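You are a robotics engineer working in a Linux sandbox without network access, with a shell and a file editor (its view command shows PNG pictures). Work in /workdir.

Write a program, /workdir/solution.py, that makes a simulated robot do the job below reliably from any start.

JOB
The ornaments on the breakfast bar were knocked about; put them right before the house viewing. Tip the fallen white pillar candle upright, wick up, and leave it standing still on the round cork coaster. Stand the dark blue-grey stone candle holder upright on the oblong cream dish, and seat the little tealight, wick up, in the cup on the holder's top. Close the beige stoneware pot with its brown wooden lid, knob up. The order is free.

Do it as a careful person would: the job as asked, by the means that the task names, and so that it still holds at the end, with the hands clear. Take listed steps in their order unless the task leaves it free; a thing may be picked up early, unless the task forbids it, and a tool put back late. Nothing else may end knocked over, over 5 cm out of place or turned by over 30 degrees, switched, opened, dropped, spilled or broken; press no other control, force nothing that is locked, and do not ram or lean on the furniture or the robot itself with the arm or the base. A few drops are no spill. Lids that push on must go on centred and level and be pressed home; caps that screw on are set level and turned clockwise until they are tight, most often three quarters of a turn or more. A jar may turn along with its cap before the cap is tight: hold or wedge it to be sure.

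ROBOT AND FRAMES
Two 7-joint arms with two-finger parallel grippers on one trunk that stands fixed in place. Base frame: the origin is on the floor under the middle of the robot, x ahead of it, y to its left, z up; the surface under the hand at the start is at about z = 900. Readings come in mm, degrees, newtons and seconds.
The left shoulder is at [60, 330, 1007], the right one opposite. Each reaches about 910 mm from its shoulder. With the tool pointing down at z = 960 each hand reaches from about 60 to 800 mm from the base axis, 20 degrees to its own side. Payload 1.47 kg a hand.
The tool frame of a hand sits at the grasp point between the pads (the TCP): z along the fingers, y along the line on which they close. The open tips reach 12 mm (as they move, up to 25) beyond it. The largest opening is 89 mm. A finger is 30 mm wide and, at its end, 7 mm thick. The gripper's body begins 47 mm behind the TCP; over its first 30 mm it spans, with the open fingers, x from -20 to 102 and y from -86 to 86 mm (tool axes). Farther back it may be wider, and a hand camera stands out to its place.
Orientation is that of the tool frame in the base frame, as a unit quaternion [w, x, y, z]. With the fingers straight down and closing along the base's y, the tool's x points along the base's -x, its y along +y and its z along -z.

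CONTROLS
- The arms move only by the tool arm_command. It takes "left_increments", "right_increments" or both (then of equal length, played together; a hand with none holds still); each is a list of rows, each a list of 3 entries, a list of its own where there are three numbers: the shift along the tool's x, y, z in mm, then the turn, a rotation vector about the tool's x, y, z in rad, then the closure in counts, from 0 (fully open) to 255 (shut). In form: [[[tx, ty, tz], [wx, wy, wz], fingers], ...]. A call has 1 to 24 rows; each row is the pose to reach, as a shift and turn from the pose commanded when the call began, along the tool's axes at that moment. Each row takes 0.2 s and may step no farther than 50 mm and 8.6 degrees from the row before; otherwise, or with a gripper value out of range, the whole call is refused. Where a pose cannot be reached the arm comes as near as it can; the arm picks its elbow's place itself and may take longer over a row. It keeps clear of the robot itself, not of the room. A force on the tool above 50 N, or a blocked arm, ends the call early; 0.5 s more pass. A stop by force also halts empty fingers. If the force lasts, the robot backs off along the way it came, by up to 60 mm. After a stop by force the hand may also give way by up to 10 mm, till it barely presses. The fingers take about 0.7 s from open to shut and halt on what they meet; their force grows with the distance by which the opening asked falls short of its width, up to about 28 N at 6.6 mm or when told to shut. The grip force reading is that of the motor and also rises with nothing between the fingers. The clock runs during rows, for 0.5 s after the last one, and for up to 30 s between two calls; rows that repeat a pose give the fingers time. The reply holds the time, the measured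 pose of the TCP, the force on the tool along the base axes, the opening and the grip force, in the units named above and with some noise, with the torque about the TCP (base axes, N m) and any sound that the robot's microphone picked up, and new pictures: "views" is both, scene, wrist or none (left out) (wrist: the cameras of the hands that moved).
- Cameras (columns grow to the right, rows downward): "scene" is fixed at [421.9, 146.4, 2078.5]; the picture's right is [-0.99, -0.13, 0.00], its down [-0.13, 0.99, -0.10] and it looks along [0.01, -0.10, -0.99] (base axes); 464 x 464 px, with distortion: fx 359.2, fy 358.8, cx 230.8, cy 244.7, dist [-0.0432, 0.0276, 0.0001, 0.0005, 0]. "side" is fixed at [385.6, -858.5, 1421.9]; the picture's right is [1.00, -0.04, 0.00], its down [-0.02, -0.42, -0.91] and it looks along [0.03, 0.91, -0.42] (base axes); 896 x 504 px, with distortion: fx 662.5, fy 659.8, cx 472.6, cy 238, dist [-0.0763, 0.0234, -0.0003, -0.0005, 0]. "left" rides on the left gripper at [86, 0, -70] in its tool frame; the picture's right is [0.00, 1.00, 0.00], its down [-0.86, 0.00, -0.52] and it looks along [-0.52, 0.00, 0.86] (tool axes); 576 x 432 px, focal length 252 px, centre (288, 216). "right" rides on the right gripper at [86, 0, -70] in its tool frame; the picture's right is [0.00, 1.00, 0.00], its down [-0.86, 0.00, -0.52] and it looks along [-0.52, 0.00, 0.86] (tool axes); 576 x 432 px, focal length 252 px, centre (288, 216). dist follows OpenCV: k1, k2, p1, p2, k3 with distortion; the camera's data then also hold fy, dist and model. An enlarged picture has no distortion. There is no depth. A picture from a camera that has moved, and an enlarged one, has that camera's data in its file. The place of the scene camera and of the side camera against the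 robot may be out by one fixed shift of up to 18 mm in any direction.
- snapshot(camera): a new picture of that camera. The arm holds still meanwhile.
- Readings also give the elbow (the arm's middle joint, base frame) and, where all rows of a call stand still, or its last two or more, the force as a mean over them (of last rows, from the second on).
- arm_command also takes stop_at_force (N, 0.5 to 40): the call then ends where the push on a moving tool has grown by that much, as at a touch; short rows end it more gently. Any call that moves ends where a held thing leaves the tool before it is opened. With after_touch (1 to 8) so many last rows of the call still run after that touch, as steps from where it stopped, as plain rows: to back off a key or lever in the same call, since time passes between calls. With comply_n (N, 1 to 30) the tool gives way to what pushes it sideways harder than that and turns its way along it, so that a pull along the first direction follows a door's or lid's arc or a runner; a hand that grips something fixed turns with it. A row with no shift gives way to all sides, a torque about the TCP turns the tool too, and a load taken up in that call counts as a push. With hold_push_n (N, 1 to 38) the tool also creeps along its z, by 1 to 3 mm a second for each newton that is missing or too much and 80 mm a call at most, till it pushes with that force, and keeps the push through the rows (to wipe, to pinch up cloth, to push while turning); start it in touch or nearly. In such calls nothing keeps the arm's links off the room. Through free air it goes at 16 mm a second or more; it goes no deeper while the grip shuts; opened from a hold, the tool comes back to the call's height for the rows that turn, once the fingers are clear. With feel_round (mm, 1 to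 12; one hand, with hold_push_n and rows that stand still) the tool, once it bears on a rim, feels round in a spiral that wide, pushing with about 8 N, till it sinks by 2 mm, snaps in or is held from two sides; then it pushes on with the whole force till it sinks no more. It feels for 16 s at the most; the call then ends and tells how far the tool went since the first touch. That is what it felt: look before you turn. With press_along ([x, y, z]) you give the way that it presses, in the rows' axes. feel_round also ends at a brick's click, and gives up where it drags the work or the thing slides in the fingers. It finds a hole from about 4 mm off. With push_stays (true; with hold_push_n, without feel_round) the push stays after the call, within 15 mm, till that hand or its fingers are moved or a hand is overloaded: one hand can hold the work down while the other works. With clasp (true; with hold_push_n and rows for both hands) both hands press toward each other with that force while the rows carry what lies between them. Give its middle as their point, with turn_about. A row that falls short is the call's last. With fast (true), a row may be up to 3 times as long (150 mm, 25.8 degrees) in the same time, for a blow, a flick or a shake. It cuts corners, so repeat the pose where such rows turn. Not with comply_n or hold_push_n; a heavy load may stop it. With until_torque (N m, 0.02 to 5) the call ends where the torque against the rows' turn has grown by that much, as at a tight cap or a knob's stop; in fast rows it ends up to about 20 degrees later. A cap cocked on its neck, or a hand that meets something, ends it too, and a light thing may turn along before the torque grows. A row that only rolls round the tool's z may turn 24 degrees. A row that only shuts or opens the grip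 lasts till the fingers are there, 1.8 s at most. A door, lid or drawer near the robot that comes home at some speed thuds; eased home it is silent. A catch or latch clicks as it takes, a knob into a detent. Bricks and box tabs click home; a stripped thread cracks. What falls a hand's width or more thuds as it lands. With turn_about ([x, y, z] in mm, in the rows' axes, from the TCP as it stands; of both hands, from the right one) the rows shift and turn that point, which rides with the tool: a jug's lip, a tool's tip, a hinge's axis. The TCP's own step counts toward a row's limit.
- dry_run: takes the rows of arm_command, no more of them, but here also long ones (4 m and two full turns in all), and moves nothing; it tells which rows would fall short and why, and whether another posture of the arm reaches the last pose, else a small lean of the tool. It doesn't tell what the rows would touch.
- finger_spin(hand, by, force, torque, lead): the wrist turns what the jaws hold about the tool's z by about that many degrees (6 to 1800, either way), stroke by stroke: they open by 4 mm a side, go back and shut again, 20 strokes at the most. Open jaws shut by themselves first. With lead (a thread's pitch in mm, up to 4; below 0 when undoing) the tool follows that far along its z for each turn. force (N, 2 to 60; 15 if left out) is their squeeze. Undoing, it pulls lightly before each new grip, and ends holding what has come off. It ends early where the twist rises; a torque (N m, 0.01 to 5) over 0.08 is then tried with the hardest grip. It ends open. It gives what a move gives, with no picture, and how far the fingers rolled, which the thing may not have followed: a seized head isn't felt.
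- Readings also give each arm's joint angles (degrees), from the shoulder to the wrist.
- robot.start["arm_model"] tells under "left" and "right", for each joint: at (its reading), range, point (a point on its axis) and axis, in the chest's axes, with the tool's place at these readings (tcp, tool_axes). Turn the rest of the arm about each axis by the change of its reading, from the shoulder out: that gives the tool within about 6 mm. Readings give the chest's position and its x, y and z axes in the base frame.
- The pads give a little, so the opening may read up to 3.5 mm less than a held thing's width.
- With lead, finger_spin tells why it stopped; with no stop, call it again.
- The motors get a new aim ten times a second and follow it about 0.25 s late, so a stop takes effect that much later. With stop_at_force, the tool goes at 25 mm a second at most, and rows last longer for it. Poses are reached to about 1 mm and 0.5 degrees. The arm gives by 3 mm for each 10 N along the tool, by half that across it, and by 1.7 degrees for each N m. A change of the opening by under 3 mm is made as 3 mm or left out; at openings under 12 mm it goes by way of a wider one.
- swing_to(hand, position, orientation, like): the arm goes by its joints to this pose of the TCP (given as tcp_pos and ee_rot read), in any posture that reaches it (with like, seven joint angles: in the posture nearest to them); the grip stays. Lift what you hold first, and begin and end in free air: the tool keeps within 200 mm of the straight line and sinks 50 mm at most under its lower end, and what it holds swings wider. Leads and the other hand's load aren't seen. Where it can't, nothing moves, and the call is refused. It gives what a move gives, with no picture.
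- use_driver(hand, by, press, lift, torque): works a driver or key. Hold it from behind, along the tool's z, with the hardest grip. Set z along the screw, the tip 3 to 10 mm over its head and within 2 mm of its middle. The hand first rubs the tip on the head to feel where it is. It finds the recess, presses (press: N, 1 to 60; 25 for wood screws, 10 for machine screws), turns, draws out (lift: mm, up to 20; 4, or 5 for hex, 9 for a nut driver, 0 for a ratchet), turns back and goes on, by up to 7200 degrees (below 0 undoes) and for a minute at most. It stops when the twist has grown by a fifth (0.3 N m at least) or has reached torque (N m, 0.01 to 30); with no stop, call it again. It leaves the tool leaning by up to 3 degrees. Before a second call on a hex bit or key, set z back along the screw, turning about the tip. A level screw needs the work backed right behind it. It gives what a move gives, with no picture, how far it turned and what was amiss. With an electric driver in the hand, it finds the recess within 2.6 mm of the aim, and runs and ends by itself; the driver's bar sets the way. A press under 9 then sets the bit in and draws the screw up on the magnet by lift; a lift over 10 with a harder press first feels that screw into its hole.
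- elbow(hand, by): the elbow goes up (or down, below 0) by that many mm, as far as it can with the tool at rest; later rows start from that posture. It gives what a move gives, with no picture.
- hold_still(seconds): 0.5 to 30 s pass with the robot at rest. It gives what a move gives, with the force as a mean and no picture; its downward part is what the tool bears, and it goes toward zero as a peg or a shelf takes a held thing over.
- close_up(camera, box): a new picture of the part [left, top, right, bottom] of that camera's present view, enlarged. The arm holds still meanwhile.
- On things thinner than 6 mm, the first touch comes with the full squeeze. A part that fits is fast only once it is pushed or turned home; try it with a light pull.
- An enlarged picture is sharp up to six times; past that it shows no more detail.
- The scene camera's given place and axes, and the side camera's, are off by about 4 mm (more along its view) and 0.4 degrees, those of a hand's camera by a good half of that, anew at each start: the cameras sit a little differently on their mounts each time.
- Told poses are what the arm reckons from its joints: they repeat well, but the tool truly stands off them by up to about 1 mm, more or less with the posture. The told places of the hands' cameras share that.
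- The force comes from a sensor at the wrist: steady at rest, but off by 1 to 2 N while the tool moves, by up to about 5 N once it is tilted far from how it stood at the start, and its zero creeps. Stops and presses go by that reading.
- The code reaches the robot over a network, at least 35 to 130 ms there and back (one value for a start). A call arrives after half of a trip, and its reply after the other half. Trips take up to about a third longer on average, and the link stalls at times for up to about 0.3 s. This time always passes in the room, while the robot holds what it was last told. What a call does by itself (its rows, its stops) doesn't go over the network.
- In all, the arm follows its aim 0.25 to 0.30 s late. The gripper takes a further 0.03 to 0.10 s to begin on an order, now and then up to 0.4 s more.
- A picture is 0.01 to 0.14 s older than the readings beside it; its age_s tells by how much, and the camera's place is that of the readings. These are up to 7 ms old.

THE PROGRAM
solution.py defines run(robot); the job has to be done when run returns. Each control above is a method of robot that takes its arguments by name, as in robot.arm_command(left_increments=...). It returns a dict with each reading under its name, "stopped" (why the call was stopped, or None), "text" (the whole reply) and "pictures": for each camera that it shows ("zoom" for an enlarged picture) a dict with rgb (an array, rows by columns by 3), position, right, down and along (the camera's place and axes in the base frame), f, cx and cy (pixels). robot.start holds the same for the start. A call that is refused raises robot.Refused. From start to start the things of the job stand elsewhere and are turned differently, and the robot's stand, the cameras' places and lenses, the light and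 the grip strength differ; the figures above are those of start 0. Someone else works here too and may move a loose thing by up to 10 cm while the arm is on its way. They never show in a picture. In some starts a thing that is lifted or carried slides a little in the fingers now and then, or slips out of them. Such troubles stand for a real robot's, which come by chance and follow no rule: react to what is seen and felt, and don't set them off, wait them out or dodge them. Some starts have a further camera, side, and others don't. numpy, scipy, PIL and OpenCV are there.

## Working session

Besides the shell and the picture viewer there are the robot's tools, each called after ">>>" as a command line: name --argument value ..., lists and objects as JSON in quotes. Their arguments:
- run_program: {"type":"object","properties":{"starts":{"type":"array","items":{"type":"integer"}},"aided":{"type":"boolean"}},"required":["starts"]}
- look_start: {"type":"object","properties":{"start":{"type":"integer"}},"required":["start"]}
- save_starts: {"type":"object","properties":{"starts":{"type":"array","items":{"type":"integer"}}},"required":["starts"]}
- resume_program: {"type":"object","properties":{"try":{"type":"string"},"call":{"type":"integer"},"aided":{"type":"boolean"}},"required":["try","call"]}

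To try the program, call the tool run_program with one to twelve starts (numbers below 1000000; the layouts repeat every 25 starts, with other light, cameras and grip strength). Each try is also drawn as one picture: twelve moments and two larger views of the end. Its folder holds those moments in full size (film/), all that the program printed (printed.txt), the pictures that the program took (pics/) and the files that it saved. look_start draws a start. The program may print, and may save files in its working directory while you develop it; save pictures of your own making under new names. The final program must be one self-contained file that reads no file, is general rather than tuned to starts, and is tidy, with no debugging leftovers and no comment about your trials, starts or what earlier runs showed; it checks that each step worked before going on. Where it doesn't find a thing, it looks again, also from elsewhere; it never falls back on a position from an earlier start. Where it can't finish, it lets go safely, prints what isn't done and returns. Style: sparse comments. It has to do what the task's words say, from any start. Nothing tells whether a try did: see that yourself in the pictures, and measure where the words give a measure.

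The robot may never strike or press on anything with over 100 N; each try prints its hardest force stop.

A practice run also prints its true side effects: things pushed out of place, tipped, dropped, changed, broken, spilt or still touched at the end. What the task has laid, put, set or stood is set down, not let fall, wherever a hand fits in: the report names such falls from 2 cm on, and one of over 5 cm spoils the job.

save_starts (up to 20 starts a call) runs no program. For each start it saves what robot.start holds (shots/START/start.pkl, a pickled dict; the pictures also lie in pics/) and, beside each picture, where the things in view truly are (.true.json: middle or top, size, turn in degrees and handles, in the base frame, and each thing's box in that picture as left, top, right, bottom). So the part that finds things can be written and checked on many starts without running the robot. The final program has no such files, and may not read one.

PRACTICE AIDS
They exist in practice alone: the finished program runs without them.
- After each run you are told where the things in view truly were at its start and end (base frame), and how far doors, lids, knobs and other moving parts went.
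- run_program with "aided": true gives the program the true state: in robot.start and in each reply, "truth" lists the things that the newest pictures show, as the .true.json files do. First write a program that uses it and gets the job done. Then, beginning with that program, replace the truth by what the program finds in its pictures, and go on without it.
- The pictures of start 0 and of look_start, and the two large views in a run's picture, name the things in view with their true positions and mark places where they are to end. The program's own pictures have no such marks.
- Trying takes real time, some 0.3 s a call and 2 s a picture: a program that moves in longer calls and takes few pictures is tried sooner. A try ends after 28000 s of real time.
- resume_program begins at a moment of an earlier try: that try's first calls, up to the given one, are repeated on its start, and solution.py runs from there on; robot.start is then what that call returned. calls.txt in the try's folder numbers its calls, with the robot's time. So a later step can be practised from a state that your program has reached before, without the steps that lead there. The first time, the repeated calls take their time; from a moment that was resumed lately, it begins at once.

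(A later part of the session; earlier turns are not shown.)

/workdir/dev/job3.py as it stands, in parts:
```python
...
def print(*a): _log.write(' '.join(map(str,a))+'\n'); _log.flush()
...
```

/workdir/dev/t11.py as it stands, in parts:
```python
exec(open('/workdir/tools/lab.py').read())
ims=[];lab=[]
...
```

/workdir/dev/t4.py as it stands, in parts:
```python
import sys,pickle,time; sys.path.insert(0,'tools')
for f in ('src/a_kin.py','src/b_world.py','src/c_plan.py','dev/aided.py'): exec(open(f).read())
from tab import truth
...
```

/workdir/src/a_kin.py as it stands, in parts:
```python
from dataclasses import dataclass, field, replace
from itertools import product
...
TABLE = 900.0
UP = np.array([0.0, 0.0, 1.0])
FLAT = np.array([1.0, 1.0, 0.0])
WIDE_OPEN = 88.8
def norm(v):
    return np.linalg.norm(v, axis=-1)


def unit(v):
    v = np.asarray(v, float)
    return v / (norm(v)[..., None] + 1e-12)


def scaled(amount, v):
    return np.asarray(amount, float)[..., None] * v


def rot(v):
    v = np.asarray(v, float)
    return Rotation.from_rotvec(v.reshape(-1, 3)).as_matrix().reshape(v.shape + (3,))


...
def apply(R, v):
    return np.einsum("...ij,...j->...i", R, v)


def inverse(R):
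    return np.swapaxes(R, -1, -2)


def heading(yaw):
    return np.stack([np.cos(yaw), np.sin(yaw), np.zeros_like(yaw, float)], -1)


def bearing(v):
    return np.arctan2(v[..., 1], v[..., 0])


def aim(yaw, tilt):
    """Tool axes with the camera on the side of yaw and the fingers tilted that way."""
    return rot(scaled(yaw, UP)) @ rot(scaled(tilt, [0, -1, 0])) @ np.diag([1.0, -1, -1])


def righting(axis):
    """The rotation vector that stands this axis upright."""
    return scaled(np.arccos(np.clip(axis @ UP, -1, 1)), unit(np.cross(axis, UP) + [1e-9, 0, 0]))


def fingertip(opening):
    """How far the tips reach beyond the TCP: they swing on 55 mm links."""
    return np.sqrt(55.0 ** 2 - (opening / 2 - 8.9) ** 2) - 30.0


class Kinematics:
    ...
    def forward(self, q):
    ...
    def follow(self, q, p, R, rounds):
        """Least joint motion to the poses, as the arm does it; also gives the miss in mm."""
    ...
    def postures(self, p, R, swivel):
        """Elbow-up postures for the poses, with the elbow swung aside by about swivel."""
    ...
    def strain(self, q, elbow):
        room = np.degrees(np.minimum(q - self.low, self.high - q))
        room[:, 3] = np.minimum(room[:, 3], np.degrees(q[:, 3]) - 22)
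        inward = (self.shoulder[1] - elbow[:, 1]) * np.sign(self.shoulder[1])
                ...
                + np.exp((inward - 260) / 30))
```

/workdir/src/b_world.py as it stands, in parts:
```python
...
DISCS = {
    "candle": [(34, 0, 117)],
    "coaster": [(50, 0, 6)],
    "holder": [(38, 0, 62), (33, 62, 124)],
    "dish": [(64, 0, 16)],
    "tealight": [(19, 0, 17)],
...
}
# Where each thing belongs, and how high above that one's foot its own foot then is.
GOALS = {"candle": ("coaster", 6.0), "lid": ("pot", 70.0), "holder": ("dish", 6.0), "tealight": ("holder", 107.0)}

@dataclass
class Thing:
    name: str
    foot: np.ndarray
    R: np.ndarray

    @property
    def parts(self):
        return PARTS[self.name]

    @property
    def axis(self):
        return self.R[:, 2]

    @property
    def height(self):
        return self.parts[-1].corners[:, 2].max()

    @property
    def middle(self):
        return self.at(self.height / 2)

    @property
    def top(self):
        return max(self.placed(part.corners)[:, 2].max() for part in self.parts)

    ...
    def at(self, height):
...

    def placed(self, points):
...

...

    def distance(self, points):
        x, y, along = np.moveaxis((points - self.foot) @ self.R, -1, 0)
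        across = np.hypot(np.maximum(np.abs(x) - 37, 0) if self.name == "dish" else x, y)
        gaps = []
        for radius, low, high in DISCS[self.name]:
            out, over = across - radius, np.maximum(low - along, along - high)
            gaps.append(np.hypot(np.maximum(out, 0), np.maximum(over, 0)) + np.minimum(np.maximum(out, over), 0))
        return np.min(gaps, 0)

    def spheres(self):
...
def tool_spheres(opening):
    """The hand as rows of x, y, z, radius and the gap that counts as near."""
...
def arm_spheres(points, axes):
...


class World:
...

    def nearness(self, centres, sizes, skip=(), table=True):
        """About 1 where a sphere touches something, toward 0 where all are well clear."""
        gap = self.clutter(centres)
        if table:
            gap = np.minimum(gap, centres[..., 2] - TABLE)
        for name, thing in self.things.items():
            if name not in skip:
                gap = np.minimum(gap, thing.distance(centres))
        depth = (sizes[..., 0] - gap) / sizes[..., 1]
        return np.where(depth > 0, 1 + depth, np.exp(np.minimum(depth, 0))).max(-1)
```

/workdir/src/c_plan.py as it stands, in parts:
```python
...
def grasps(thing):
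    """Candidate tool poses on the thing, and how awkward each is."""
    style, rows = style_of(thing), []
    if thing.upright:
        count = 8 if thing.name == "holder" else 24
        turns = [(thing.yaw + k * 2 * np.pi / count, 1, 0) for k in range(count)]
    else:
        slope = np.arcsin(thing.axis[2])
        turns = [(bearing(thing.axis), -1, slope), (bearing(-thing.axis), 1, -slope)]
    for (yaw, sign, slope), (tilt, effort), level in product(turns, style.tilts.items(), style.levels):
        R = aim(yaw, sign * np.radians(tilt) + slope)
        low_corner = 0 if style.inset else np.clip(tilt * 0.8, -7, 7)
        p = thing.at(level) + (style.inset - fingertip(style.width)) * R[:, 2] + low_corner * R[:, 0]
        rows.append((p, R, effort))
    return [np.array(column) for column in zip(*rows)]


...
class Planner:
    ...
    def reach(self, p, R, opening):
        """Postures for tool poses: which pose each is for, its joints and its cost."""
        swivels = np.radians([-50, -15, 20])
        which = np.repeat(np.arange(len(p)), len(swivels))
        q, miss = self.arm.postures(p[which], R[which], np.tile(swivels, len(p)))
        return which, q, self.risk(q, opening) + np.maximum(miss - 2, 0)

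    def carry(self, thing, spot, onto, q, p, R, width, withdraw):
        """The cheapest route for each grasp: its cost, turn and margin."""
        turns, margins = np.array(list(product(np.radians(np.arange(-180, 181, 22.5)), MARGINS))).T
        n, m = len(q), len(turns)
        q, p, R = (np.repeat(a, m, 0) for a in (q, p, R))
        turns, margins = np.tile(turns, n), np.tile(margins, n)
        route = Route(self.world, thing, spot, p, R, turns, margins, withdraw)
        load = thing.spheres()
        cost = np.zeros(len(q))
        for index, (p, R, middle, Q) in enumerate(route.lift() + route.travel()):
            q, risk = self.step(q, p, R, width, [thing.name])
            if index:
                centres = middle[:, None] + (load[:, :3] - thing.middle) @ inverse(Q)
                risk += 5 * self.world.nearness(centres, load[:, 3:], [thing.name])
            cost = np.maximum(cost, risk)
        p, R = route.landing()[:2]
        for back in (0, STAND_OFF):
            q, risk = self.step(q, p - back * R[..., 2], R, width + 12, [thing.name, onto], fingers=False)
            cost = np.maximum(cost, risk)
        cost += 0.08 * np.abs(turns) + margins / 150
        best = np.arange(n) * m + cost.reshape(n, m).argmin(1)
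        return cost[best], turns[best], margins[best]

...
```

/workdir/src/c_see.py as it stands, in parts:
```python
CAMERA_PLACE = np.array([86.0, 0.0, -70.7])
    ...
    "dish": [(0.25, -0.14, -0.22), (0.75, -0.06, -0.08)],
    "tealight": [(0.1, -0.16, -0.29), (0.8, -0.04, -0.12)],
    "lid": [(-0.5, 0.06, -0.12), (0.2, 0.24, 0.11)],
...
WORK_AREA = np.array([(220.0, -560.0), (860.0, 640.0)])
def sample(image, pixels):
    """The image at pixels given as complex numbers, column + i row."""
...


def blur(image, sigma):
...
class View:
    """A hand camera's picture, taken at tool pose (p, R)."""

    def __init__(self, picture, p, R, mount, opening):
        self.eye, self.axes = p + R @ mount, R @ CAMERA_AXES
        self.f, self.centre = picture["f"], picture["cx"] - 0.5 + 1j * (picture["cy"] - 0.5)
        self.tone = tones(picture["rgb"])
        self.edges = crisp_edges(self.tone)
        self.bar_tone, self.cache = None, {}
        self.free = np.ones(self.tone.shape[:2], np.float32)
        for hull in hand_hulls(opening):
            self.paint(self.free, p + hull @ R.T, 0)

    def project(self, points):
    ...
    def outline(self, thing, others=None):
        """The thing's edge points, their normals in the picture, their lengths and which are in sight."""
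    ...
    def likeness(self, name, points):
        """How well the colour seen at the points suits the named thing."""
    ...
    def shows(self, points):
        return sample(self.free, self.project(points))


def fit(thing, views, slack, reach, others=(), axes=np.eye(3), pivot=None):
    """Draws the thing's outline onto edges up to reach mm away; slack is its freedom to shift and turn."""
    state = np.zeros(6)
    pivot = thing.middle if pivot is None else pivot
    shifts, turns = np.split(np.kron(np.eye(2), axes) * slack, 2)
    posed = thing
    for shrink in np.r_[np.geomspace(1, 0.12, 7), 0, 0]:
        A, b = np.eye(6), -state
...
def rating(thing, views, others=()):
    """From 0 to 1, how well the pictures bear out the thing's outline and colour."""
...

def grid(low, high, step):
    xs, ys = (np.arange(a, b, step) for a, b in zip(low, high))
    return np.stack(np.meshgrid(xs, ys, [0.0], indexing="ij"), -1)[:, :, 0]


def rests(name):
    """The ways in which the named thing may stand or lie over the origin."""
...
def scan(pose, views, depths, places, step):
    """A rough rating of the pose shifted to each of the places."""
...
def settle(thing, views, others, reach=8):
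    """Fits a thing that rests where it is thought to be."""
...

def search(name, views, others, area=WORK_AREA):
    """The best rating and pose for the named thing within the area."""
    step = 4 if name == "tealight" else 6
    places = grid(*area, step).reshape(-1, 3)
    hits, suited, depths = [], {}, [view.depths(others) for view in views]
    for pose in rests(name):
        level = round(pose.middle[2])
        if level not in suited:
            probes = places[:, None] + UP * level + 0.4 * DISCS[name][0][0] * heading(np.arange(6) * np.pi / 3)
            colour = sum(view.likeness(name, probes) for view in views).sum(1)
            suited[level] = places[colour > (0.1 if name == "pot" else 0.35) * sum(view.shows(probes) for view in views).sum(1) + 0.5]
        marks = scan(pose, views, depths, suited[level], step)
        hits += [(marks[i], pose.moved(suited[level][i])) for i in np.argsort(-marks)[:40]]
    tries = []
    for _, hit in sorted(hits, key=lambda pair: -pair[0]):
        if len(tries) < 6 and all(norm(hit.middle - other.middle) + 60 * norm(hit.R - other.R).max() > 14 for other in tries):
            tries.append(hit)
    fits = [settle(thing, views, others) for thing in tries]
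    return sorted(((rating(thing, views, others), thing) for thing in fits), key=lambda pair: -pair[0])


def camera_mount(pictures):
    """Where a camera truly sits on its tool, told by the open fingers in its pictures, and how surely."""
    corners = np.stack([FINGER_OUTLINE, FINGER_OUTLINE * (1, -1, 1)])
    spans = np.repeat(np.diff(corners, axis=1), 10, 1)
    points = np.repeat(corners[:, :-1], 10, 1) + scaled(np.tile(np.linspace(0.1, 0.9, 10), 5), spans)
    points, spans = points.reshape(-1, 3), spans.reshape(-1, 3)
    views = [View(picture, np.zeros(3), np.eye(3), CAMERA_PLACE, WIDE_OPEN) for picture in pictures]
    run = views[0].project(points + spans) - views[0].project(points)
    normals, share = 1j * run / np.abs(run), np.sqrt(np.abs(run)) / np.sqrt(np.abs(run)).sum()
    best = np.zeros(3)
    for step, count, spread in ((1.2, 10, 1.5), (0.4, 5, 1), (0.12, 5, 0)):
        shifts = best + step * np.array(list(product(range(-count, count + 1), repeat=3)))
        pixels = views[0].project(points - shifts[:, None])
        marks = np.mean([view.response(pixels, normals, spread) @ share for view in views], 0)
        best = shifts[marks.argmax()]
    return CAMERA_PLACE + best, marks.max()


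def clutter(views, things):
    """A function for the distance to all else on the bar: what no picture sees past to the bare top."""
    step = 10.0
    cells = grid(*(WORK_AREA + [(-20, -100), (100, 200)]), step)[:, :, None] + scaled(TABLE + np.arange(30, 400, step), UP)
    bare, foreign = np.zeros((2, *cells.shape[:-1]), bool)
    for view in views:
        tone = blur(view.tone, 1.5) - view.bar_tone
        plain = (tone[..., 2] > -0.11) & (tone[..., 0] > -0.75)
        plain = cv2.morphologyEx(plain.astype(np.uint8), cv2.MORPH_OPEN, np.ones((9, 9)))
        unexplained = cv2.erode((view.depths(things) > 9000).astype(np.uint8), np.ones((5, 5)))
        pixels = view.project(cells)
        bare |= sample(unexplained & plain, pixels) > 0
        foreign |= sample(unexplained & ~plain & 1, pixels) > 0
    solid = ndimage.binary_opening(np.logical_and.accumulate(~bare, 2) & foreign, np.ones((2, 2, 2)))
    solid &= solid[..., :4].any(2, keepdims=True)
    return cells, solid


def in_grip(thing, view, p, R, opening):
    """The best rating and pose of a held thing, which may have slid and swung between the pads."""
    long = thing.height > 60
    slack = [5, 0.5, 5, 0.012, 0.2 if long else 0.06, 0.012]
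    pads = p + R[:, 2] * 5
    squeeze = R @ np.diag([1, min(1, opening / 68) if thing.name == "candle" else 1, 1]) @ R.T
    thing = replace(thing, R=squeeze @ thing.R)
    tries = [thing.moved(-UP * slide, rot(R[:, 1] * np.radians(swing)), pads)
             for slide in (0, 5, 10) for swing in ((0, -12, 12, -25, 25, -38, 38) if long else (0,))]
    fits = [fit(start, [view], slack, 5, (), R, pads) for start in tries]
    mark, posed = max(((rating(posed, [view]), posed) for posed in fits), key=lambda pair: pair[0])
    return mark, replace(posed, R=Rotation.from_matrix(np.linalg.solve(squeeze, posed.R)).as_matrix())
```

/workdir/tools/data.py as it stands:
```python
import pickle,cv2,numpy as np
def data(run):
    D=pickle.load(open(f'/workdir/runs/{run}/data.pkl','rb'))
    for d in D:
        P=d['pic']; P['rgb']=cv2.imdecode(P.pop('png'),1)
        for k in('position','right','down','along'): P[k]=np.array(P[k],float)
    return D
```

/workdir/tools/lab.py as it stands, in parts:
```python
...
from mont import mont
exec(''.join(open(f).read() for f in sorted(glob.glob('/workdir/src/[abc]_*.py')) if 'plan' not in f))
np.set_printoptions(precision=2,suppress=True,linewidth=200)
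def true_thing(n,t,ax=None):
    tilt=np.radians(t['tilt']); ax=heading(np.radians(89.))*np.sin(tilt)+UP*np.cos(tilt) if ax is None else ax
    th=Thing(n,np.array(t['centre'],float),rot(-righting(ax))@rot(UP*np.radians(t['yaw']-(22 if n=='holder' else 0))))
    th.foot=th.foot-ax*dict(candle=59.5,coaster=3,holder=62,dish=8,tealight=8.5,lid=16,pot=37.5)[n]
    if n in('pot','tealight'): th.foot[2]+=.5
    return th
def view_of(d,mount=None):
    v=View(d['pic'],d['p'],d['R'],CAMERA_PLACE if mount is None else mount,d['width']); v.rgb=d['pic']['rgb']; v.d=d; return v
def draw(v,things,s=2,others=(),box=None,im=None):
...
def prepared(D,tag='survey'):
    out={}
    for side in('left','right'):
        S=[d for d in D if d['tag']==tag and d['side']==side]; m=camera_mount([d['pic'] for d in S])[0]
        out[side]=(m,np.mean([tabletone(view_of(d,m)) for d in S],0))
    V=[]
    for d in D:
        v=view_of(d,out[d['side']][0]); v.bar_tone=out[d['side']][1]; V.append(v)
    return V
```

View /workdir/dev/m1.png

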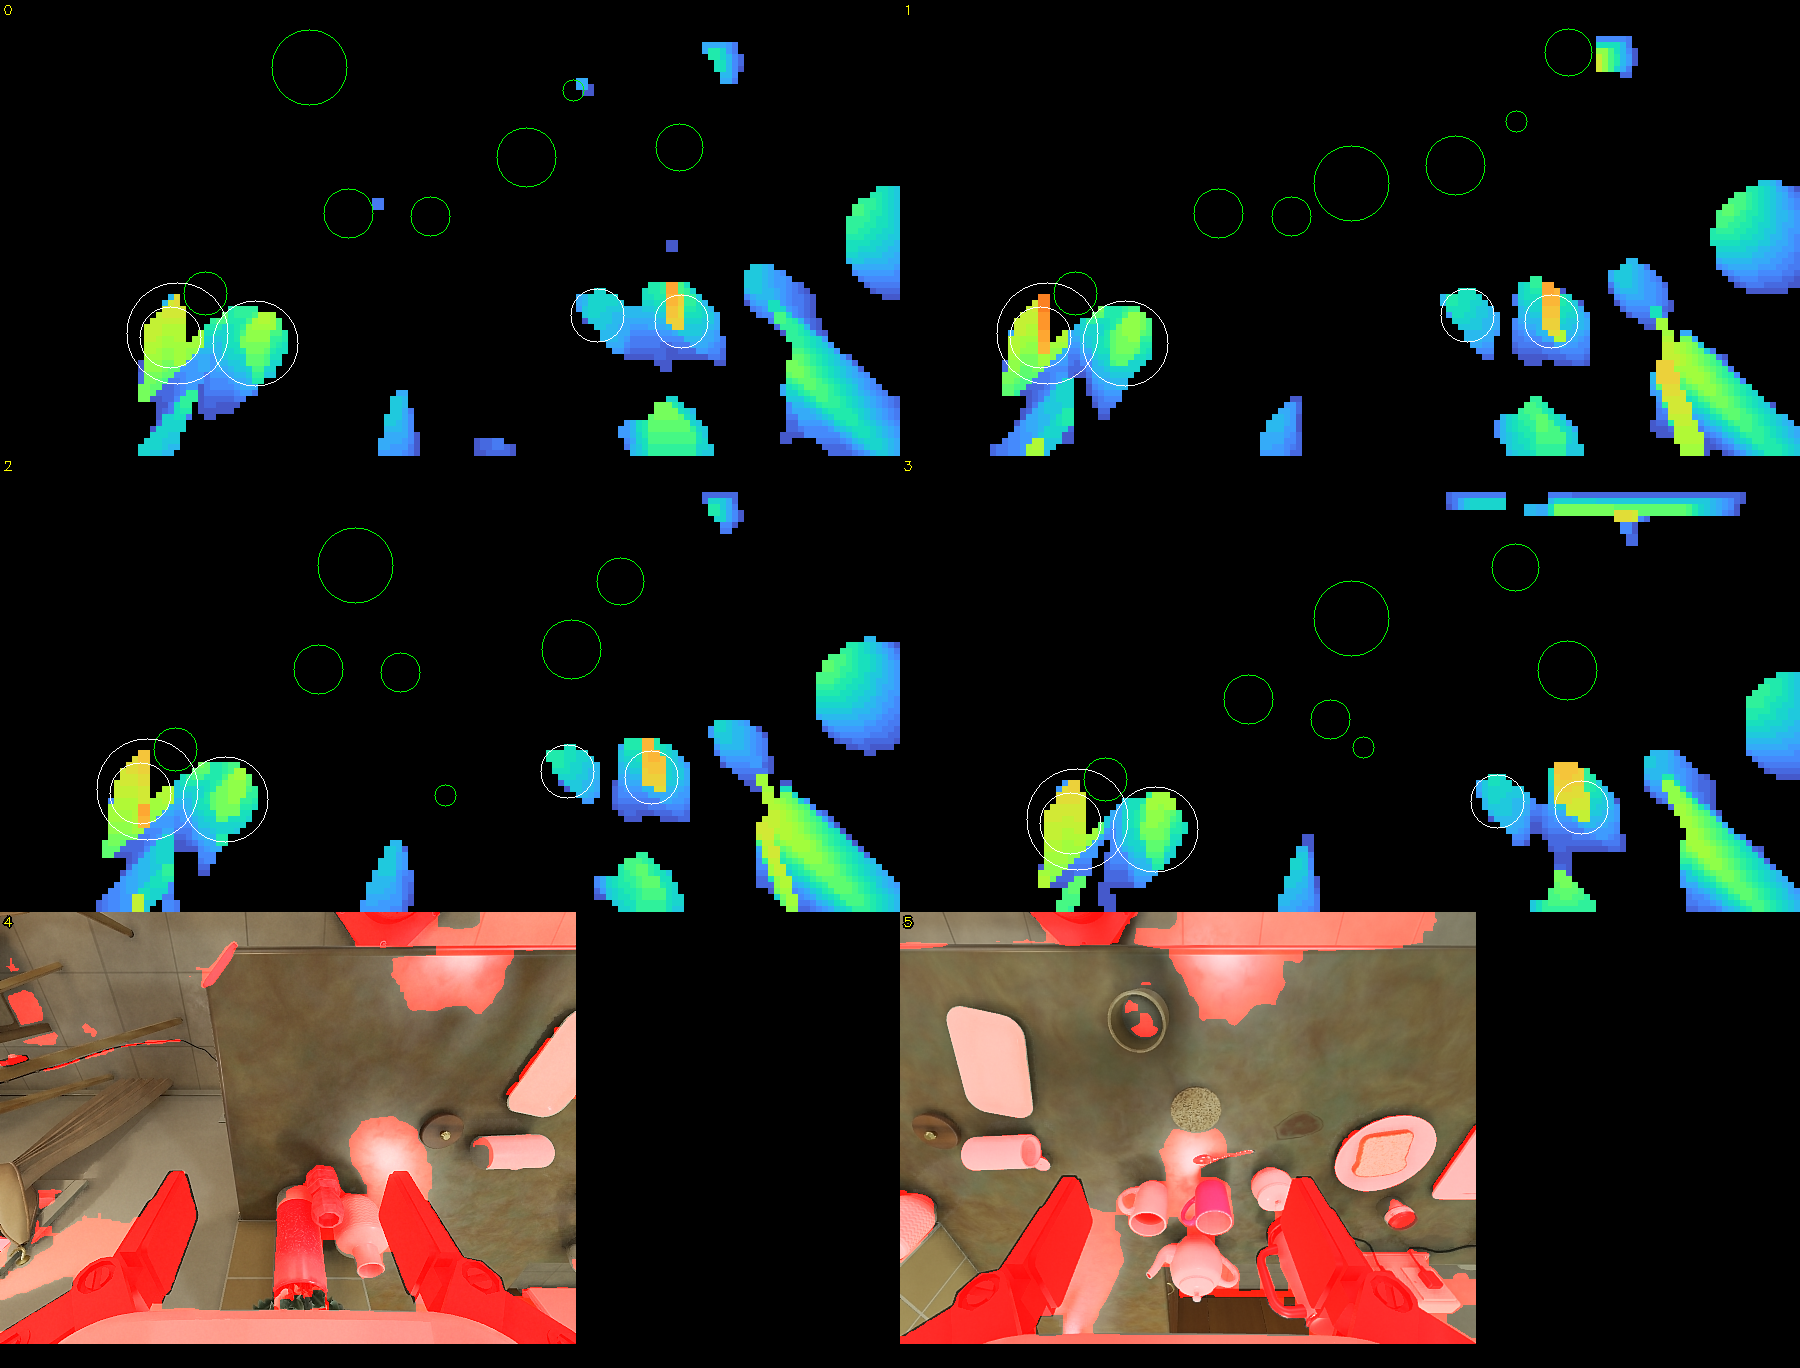

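```bash
cd /workdir && cp -r src old/src2 && mv src/c_plan.py src/d_plan.py && mv src/d_hand.py src/e_hand.py && python - <<'EOF'
s=open('src/b_world.py').read()
a=s.index('# Where each thing belongs'); b=s.index('@dataclass\nclass Thing')
s=s[:a]+'''TRAYS = {"coaster", "dish"}


@dataclass
class Goal:
    """What a thing belongs on, how high its foot then is, and by how many mm and degrees it may be off."""
    onto: str
    rise: float
    aside: float
    lean: float


GOALS = {"candle": Goal("coaster", 6, 10, 5), "lid": Goal("pot", 70, 4, 2.5),
         "holder": Goal("dish", 6, 10, 5), "tealight": Goal("holder", 107, 5, 8)}


'''+s[b:]
s=s.replace('''    @property
    def upright(self):
        return self.axis[2] > 0.9
''','''    @property
    def radius(self):
        return DISCS[self.name][0][0]

    @property
    def lean(self):
        return np.degrees(norm(turning(self.axis, UP)))

    @property
    def upright(self):
        return self.lean < 35
''')
s=s.replace('''    def distance(self, points):
        x, y''','''    def reversed(self):
        return self.moved(0, rot(np.pi * self.R[:, 1]))

    def distance(self, points):
        x, y''')
s=s.replace('''    def nearness(self, centres, sizes, skip=(), table=True):
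        """About 1 where a sphere touches something, toward 0 where all are well clear."""
        gap = self.clutter(centres)
        if table:
            gap = np.minimum(gap, centres[..., 2] - TABLE)
        for name, thing in self.things.items():
            if name not in skip:
                gap = np.minimum(gap, thing.distance(centres))
        depth = (sizes[..., 0] - gap) / sizes[..., 1]
        return np.where(depth > 0, 1 + depth, np.exp(np.minimum(depth, 0))).max(-1)
''','''    def besides(self, *names):
        return [thing for name, thing in self.things.items() if name not in names]

    def gap(self, points, skip=()):
        return np.min([self.clutter(points)] + [thing.distance(points) for thing in self.besides(*skip)], 0)

    def nearness(self, centres, sizes, skip=()):
        """About 1 where a sphere touches something, toward 0 where all are well clear."""
        depth = (sizes[..., 0] - np.minimum(self.gap(centres, skip), centres[..., 2] - TABLE)) / sizes[..., 1]
        return np.where(depth > 0, 1 + depth, np.exp(np.minimum(depth, 0))).max(-1)

    def goal(self, name):
        return Thing(name, self.things[GOALS[name].onto].at(GOALS[name].rise), np.eye(3))

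    def in_place(self, name):
        goal = GOALS[name]
        if name not in self.things or goal.onto not in self.things:
            return False
        off = self.things[name].foot - self.goal(name).foot
        return norm(off * FLAT) < goal.aside and abs(off[2]) < 6 and self.things[name].lean < goal.lean

    def free_spots(self, name, near):
        """Places with room all round for the named thing, the nearest first."""
        spots = grid((380, -250), (640, 400), 40).reshape(-1, 3)
        spots = spots[self.gap(spots + UP * (TABLE + 30), [name]) > 105]
        return spots[np.argsort(norm((spots - near) * FLAT))] + UP * TABLE
''')
open('src/b_world.py','w').write(s)

s=open('src/a_kin.py').read()
s=s.replace('''def righting(axis):
    """The rotation vector that stands this axis upright."""
    return scaled(np.arccos(np.clip(axis @ UP, -1, 1)), unit(np.cross(axis, UP) + [1e-9, 0, 0]))
''','''def turning(one, other):
    """The rotation vector that takes one direction to the other."""
    return np.arccos(np.clip(one @ other, -1, 1)) * unit(np.cross(one, other) + [1e-9, 0, 0])


def grid(low, high, step):
    xs, ys = (np.arange(a, b, step) for a, b in zip(low, high))
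    return np.stack(np.meshgrid(xs, ys, [0.0], indexing="ij"), -1)[:, :, 0]
''').replace('from dataclasses import dataclass, field, replace','from dataclasses import dataclass, replace')
open('src/a_kin.py','w').write(s)

s=open('src/c_see.py').read()
s=s.replace('''def grid(low, high, step):
    xs, ys = (np.arange(a, b, step) for a, b in zip(low, high))
    return np.stack(np.meshgrid(xs, ys, [0.0], indexing="ij"), -1)[:, :, 0]


''','')
s=s.replace('''    def __init__(self, picture, p, R, mount, opening):''','''    def __init__(self, picture, p, R, opening, mount=CAMERA_PLACE, bar_tone=None):''')
s=s.replace("self.bar_tone, self.cache = None, {}","self.bar_tone, self.cache = bar_tone, {}")
s=s.replace("View(picture, np.zeros(3), np.eye(3), CAMERA_PLACE, WIDE_OPEN)","View(picture, np.zeros(3), np.eye(3), WIDE_OPEN)")
s=s.replace('''        return sample(self.free, self.project(points))
''','''        return sample(self.free, self.project(points))

    def share_in_sight(self, thing, others):
        _, _, length, seen = self.outline(thing, others)
        return seen @ length / length.sum()

    def bar_tones(self):
        points = grid(*WORK_AREA, 8).reshape(-1, 3) + UP * TABLE
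        return sample(self.tone, self.project(points[self.shows(points) > 0.99]))
''')
a=s.index('def search('); b=s.index('def camera_mount')
s=s[:a]+'''def seated(thing, others):
    """The thing set on any tray that lies under it, or None where another thing already is."""
    for other in others:
        names = {thing.name, other.name}
        gap = other.distance(thing.middle * FLAT + UP * (TABLE + 3))
        if not (names & TRAYS and names & GOALS.keys()):
            if other.distance(thing.middle) < 0.4 * thing.radius:
                return None
        elif other.name in TRAYS and thing.upright and gap < 0:
            thing = thing.moved(UP * (TABLE + 6 - thing.foot[2]))
    return thing


def search(name, views, others, area=WORK_AREA, hunches=()):
    """Ratings and poses for the named thing within the area or as the hunches have it, the best first."""
    step = 4 if name == "tealight" else 6
    places = grid(*area, step).reshape(-1, 3)
    hits, suited, depths = [], {}, [view.depths(others) for view in views]
    for pose in rests(name):
        level = round(pose.middle[2])
        if level not in suited:
            probes = places[:, None] + UP * level + 0.4 * pose.radius * heading(np.arange(6) * np.pi / 3)
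            colour = sum(view.likeness(name, probes) for view in views).sum(1)
            shown = sum(view.shows(probes) for view in views).sum(1)
            suited[level] = places[colour > (0.1 if name == "pot" else 0.35) * shown + 0.5]
        marks = scan(pose, views, depths, suited[level], step)
        hits += [(marks[i], pose.moved(suited[level][i])) for i in np.argsort(-marks)[:60]]
    tries = []
    for _, hit in sorted(hits, key=lambda pair: -pair[0]):
        if len(tries) == 7:
            break
        if all(norm(hit.middle - other.middle) + 60 * norm(hit.R - other.R).max() > 14 for other in tries):
            tries += filter(None, [seated(hit, others)])
    fits = [settle(thing, views, others) for thing in (*tries, *hunches)]
    return sorted(((rating(thing, views, others), thing) for thing in fits), key=lambda pair: -pair[0])


def wick_mark(thing, view):
    """How far a dark speck stands out at the middle of the thing's top."""
    face = grid((-16, -16), (16.1, 16.1), 0.4) + UP * (thing.height - 2)
    shade = sample(view.tone[..., 0], view.project(thing.placed(face)))
    speck = cv2.morphologyEx(blur(shade, 1.2), cv2.MORPH_BLACKHAT, np.ones((13, 13)))
    return speck[20:-20, 20:-20].max() / (np.percentile(speck, 90) + 0.015)


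'''+s[b:]
s=s.replace('''"""Where a camera truly sits on its tool, told by the open fingers in its pictures, and how surely."""''','''"""Where a camera truly sits on its tool, told by the open fingers in its pictures."""''').replace("return CAMERA_PLACE + best, marks.max()","return CAMERA_PLACE + best")
a=s.index('def clutter'); b=s.index('def in_grip')
s=s[:a]+'''def clutter(views, things):
    """A function for the distance to all else on the bar: what no picture sees past to the bare top."""
    step = 10.0
    heights = np.arange(30, 480, step)
    cells = grid(*(WORK_AREA + [(40, -100), (100, 200)]), step)[:, :, None] + scaled(TABLE + heights, UP)
    bare, foreign = np.zeros((2, *cells.shape[:-1]), int)
    for view in views:
        tone = blur(view.tone, 1.5) - view.bar_tone
        plain = (tone[..., 2] > -0.11) & (tone[..., 0] > -0.75)
        plain = cv2.morphologyEx(plain.astype(np.uint8), cv2.MORPH_OPEN, np.ones((9, 9)))
        unexplained = cv2.erode((view.depths(things) > 9000).astype(np.uint8), np.ones((5, 5)))
        pixels = view.project(cells)
        bare += sample(unexplained & plain, pixels)
        foreign += sample(unexplained & (1 - plain), pixels)
    solid = np.logical_and.accumulate((bare == 0) & (heights < 390), 2) & (foreign[..., :4] > 1).any(2, keepdims=True)
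    solid = ndimage.binary_opening(solid, np.ones((3, 3, 2)))
    field = step * np.where(solid, -ndimage.distance_transform_edt(solid), ndimage.distance_transform_edt(~solid) - 0.5)
    # Tall things may spread out, as plants do, above where the pictures show them.
    field -= np.clip(0.4 * (heights - 170), 0, 30)

    def distance(points):
        index = (points - cells[0, 0, 0]) / step
        beyond = step * norm(index - np.clip(index, 0, np.array(field.shape) - 1))
        return ndimage.map_coordinates(field, np.moveaxis(index, -1, 0), order=1, mode="nearest") + beyond

    return distance if solid.any() else World().clutter


'''+'''def in_grip(thing, view, p, R, opening):
    """The best rating and pose of a held thing, which may have slid down and swung between the pads."""
    long = thing.height > 60
    slack = [5, 0.5, 5, 0.012, 0.2, 0.012] if long else [0.5, 0.5, 5, 0.012, 0.06, 0.012]
    pads, across = p + R[:, 2] * 5, R[:, 1]
    axes = np.column_stack([unit(np.cross(across, UP)), across, UP])
    squeeze = R @ np.diag([1, min(1, opening / 68) if thing.name == "candle" else 1, 1]) @ R.T
    thing = replace(thing, R=squeeze @ thing.R)
    tries = [thing.moved(-UP * slide, rot(across * np.radians(swing)), pads)
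             for slide in (0, 5, 10) for swing in ((0, -12, 12, -25, 25, -38, 38) if long else (0,))]
    fits = [fit(start, [view], slack, 5, (), axes, pads) for start in tries]
    mark, posed = max(((rating(posed, [view]), posed) for posed in fits), key=lambda pair: pair[0])
    return mark, replace(posed, R=Rotation.from_matrix(np.linalg.solve(squeeze, posed.R)).as_matrix())
'''
open('src/c_see.py','w').write(s)

s=open('tools/lab.py').read()
s=s.replace("glob.glob('/workdir/src/[abc]_*.py')) if 'plan' not in f))","glob.glob('/workdir/src/[a-f]_*.py'))))")
s=s.replace("rot(-righting(ax))","rot(turning(UP,ax))").replace("View(d['pic'],d['p'],d['R'],CAMERA_PLACE if mount is None else mount,d['width'])","View(d['pic'],d['p'],d['R'],d['width'],CAMERA_PLACE if mount is None else mount)").replace("camera_mount([d['pic'] for d in S])[0]","camera_mount([d['pic'] for d in S])")
open('tools/lab.py','w').write(s)
EOF
cat > src/d_plan.py <<'EOF'


@dataclass
class Style:
    """How a thing is held: widths, points on its axis, how far up the pads they lie, and the cost of each tilt."""
    width: float
    opening: float
    levels: tuple
    inset: float
    tilts: dict
    withdraw: float = 0.0


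STANDING = {
    "tealight": Style(38, 54, (9.5,), 0, {0: 0, 8: 0.5, -8: 0.5, 16: 1.2, -16: 1.2, 24: 2.5, -24: 2.5}),
    "lid": Style(18, 36, (19.5,), 0, {0: 0, 9: 0.4, -9: 0.4, 17: 1.2, -17: 1.2}),
    "holder": Style(65, 82, (102,), 10, {15: 0.8, 35: 0.1, 45: 0, 55: 0, 65: 0.2}, withdraw=90),
    "candle": Style(67, 88, (92,), 12, {0: 0, 25: 0, 45: 0.1, 60: 0.2}),
}
LYING = {
    "candle": Style(67, 88, (76, 85), 12, {18: 0.5, 25: 0.2, 32: 0.05, 40: 0, 48: 0.1}),
    "holder": Style(65, 86, (92,), 10, {25: 0.2, 35: 0, 45: 0}),
}
STAND_OFF = 70.0
OVERHEAD = 1230.0
MARGINS = (22.0, 55.0, 95.0, 150.0)
# Costs from here on mean a collision or a pose out of reach.
TOO_COSTLY = 9.0


def style_of(thing):
    return (STANDING if thing.upright else LYING)[thing.name]


def grasps(thing):
    """Candidate tool poses on the thing, and how awkward each is."""
    style, rows = style_of(thing), []
    if thing.upright:
        count = 8 if thing.name == "holder" else 24
        turns = [(bearing(thing.R[:, 0]) + k * 2 * np.pi / count, 1, 0) for k in range(count)]
    else:
        slope = np.arcsin(thing.axis[2])
        turns = [(bearing(thing.axis), -1, slope), (bearing(-thing.axis), 1, -slope)]
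    for (yaw, sign, slope), (tilt, effort), level in product(turns, style.tilts.items(), style.levels):
        R = aim(yaw, sign * np.radians(tilt) + slope)
        low_corner = 0 if style.inset else np.clip(tilt * 0.8, -7, 7)
        p = thing.at(level) + (style.inset - fingertip(style.width)) * R[:, 2] + low_corner * R[:, 0]
        rows.append((p, R, effort))
    return [np.array(column) for column in zip(*rows)]


class Route:
    """Ways to carry a thing from tool poses (p, R) to its goal: low, and round or over what stands between."""

    def __init__(self, world, thing, goal, p, R, turn, margin, withdraw):
        self.world, self.thing, self.R, self.turn, self.margin = world, thing, R, turn, margin
        self.tipping = turning(thing.axis, goal.axis)
        self.sweep = norm(thing.spheres()[:, :2] - thing.middle[:2]).max() + 40
        self.offset = p - thing.middle
        self.start = np.broadcast_to(thing.middle, p.shape)
        self.clear = self.start - withdraw * unit(R[..., 2] * FLAT)
        self.end = np.broadcast_to(goal.middle, p.shape)
        self.bow = self.detour(thing.middle, goal.middle)

    def floor(self, places):
        level = np.full(places.shape[:-1], TABLE)
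        for other in self.world.besides(self.thing.name):
            gap = other.distance(places * FLAT + UP * other.middle[2]) - self.sweep
            level = np.maximum(level, other.top + 20 - 1.5 * np.maximum(gap, 0))
        return level

    def detour(self, start, end):
        sizes = np.array([0, 0.12, -0.12, 0.24, -0.24, 0.36, -0.36])
        bows, k = scaled(sizes, np.cross(UP, end - start)), np.linspace(0, 1, 21)
        places = (start + scaled(k, end - start) + scaled(np.sin(np.pi * k), bows[:, None])) * FLAT
        crowded = np.maximum(self.sweep + 30 - self.world.clutter(places + UP * (TABLE + 60)), 0)
        off_bar = np.maximum(min(start[0], end[0], 350) - places[..., 0], 0)
        rise = np.maximum(self.floor(places) - TABLE - MARGINS[0], 0)
        return bows[((rise + 4 * crowded + 20 * off_bar).mean(1) + 30 * np.abs(sizes)).argmin()]

    def stage(self, middle, progress):
        Q = rot(scaled(self.turn * progress, UP)) @ rot(self.tipping * progress)
        return middle + apply(Q, self.offset), Q @ self.R, middle, Q

    def above(self, place, progress):
        level = np.maximum(self.floor(place), TABLE + self.margin) + self.thing.height / 2
        return self.stage(place * FLAT + scaled(level, UP), progress)

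    def lift(self):
        return [self.above(self.start, 0), self.above(self.clear, 0)]

    def travel(self):
        count = int(max(8, np.max(norm(self.end - self.clear)) / 30))
        return [self.above(self.clear + (self.end - self.clear) * k + np.sin(np.pi * k) * self.bow, k)
                for k in np.arange(1, count + 1) / count]

    def landing(self):
        return self.stage(self.end, 1)


class Planner:
    def __init__(self, world, arm):
        self.world, self.arm = world, arm

    def risk(self, q, opening, skip=(), fingers=True):
        points, axes, p, R = self.arm.forward(q)
        tool = tool_spheres(opening)
        if not fingers:
            tool = tool[tool[:, 2] < fingertip(opening) - 10]
        hand = self.world.nearness(p[:, None] + tool[:, :3] @ inverse(R), tool[:, 3:], skip)
        links = self.world.nearness(*arm_spheres(points, axes))
        return 5 * np.maximum(hand, links) + self.arm.strain(q, points[:, 3])

    def step(self, q, p, R, *context, **options):
        moved, miss = self.arm.follow(q, p, R, 4)
        jump = np.maximum(np.abs(moved - q).max(1) - 0.6, 0)
        return moved, self.risk(moved, *context, **options) + np.maximum(miss - 2, 0) + 5 * jump

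    def reach(self, p, R, opening):
        """Postures for tool poses: which pose each is for, its joints and its cost."""
        swivels = np.radians([-50, -15, 20])
        which = np.repeat(np.arange(len(p)), len(swivels))
        q, miss = self.arm.postures(p[which], R[which], np.tile(swivels, len(p)))
        return which, q, self.risk(q, opening) + np.maximum(miss - 2, 0)

    def ascent(self, q, p, R, home):
        """The posture in free air overhead that has the safest straight way down and swing home."""
        backs = np.array([90.0, 0, 170, -80])
        ends = p * FLAT + UP * max(OVERHEAD, p[2]) - scaled(backs, unit((p - self.arm.shoulder) * FLAT))
        q, cost = np.tile(q, (len(ends), 1)), np.arange(len(ends)) * 0.2
        for k in np.linspace(0.125, 1, 8):
            q, risk = self.step(q, p + (ends - p) * k, R, WIDE_OPEN)
            cost = cost + risk
        for k in np.linspace(0.1, 0.9, 9):
            cost = cost + self.risk(q + (home - q) * k, WIDE_OPEN) / 3
        return q[cost.argmin()], ends[cost.argmin()]

    def carry(self, thing, goal, onto, q, p, R, style, withdraw):
        """The cheapest route for each grasp: its cost, turn and margin."""
        turns, margins = np.array(list(product(np.radians(np.arange(-180, 181, 22.5)), MARGINS))).T
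        n, m = len(q), len(turns)
        q, p, R = (np.repeat(a, m, 0) for a in (q, p, R))
        turns, margins = np.tile(turns, n), np.tile(margins, n)
        route = Route(self.world, thing, goal, p, R, turns, margins, withdraw)
        load = thing.spheres()
        cost = np.zeros(len(q))
        for index, (p, R, middle, Q) in enumerate(route.lift() + route.travel()):
            q, risk = self.step(q, p, R, style.width, [thing.name])
            if index:
                centres = middle[:, None] + (load[:, :3] - thing.middle) @ inverse(Q)
                risk += 5 * self.world.nearness(centres, load[:, 3:], [thing.name])
            cost = np.maximum(cost, risk)
        p, R = route.landing()[:2]
        for back in (0, STAND_OFF):
            q, risk = self.step(q, p - back * R[..., 2], R, style.width + 12, [thing.name, onto], fingers=False)
            cost = np.maximum(cost, risk)
        cost += 0.08 * np.abs(turns) + margins / 150
        best = np.arange(n) * m + cost.reshape(n, m).argmin(1)
        return cost[best], turns[best], margins[best]

    def pick(self, thing, goal, onto):
        """The cheapest grasp that also gets the thing to its goal: cost, number and stand-off posture."""
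        style = style_of(thing)
        p, R, effort = grasps(thing)
        which, q, cost = self.reach(p, R, style.opening)
        p, R, effort = p[which], R[which], effort[which]
        back, risk = self.step(q, p - STAND_OFF * R[..., 2], R, style.opening)
        cost = np.maximum(cost, risk) + effort
        if cost.min() > 2 * TOO_COSTLY:
            return cost.min(), None, None
        order = np.argsort(cost)
        order = order[cost[order] < cost.min() + 4]
        order = order[np.unique(np.round(np.linspace(0, 1, 14) ** 2 * (len(order) - 1)).astype(int))]
        total = cost[order] + self.carry(thing, goal, onto, q[order], p[order], R[order], style, style.withdraw)[0]
        best = order[total.argmin()]
        return total.min(), which[best], back[best]
EOF
cat old/src1/../../dev/t3.py 2>/dev/null | head -40; ls old old/src1; python - <<'EOF'
import sys; sys.path.insert(0,'/workdir/tools')
from data import data
D=data('011_start3')
for d in D[:2]:
    print({k:v for k,v in d['pic'].items() if k!='rgb'}, d['pic']['rgb'].shape)
EOF
```

```text
import json,glob
d={}
for f in glob.glob('runs/00*/pics/*.true.json')+glob.glob('shots/*/pics/*.true.json'):
    for t in json.load(open(f))['things']: d[t['name']]=t
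for k,t in d.items(): print(t)
old:
src1
src2

old/src1:
a_kin.py
b_world.py
c_plan.py
d_hand.py
{'position': array([ 237.3,   87.7, 1032.7]), 'right': array([-1.0e-04,  1.0e+00,  1.4e-03]), 'down': array([ 0.2376, -0.0013,  0.9714]), 'along': array([ 9.714e-01,  5.000e-04, -2.376e-01]), 'f': 252.1, 'cx': 288.0, 'cy': 216.0, 'age_s': 0.045} (432, 576, 3)
{'position': array([ 237.3,   87.7, 1032.7]), 'right': array([-2.0e-04,  1.0e+00,  1.4e-03]), 'down': array([ 0.2377, -0.0013,  0.9714]), 'along': array([ 9.714e-01,  6.000e-04, -2.377e-01]), 'f': 725.9, 'cx': 288.0, 'cy': 216.0, 'age_s': 0.044} (432, 576, 3)
```

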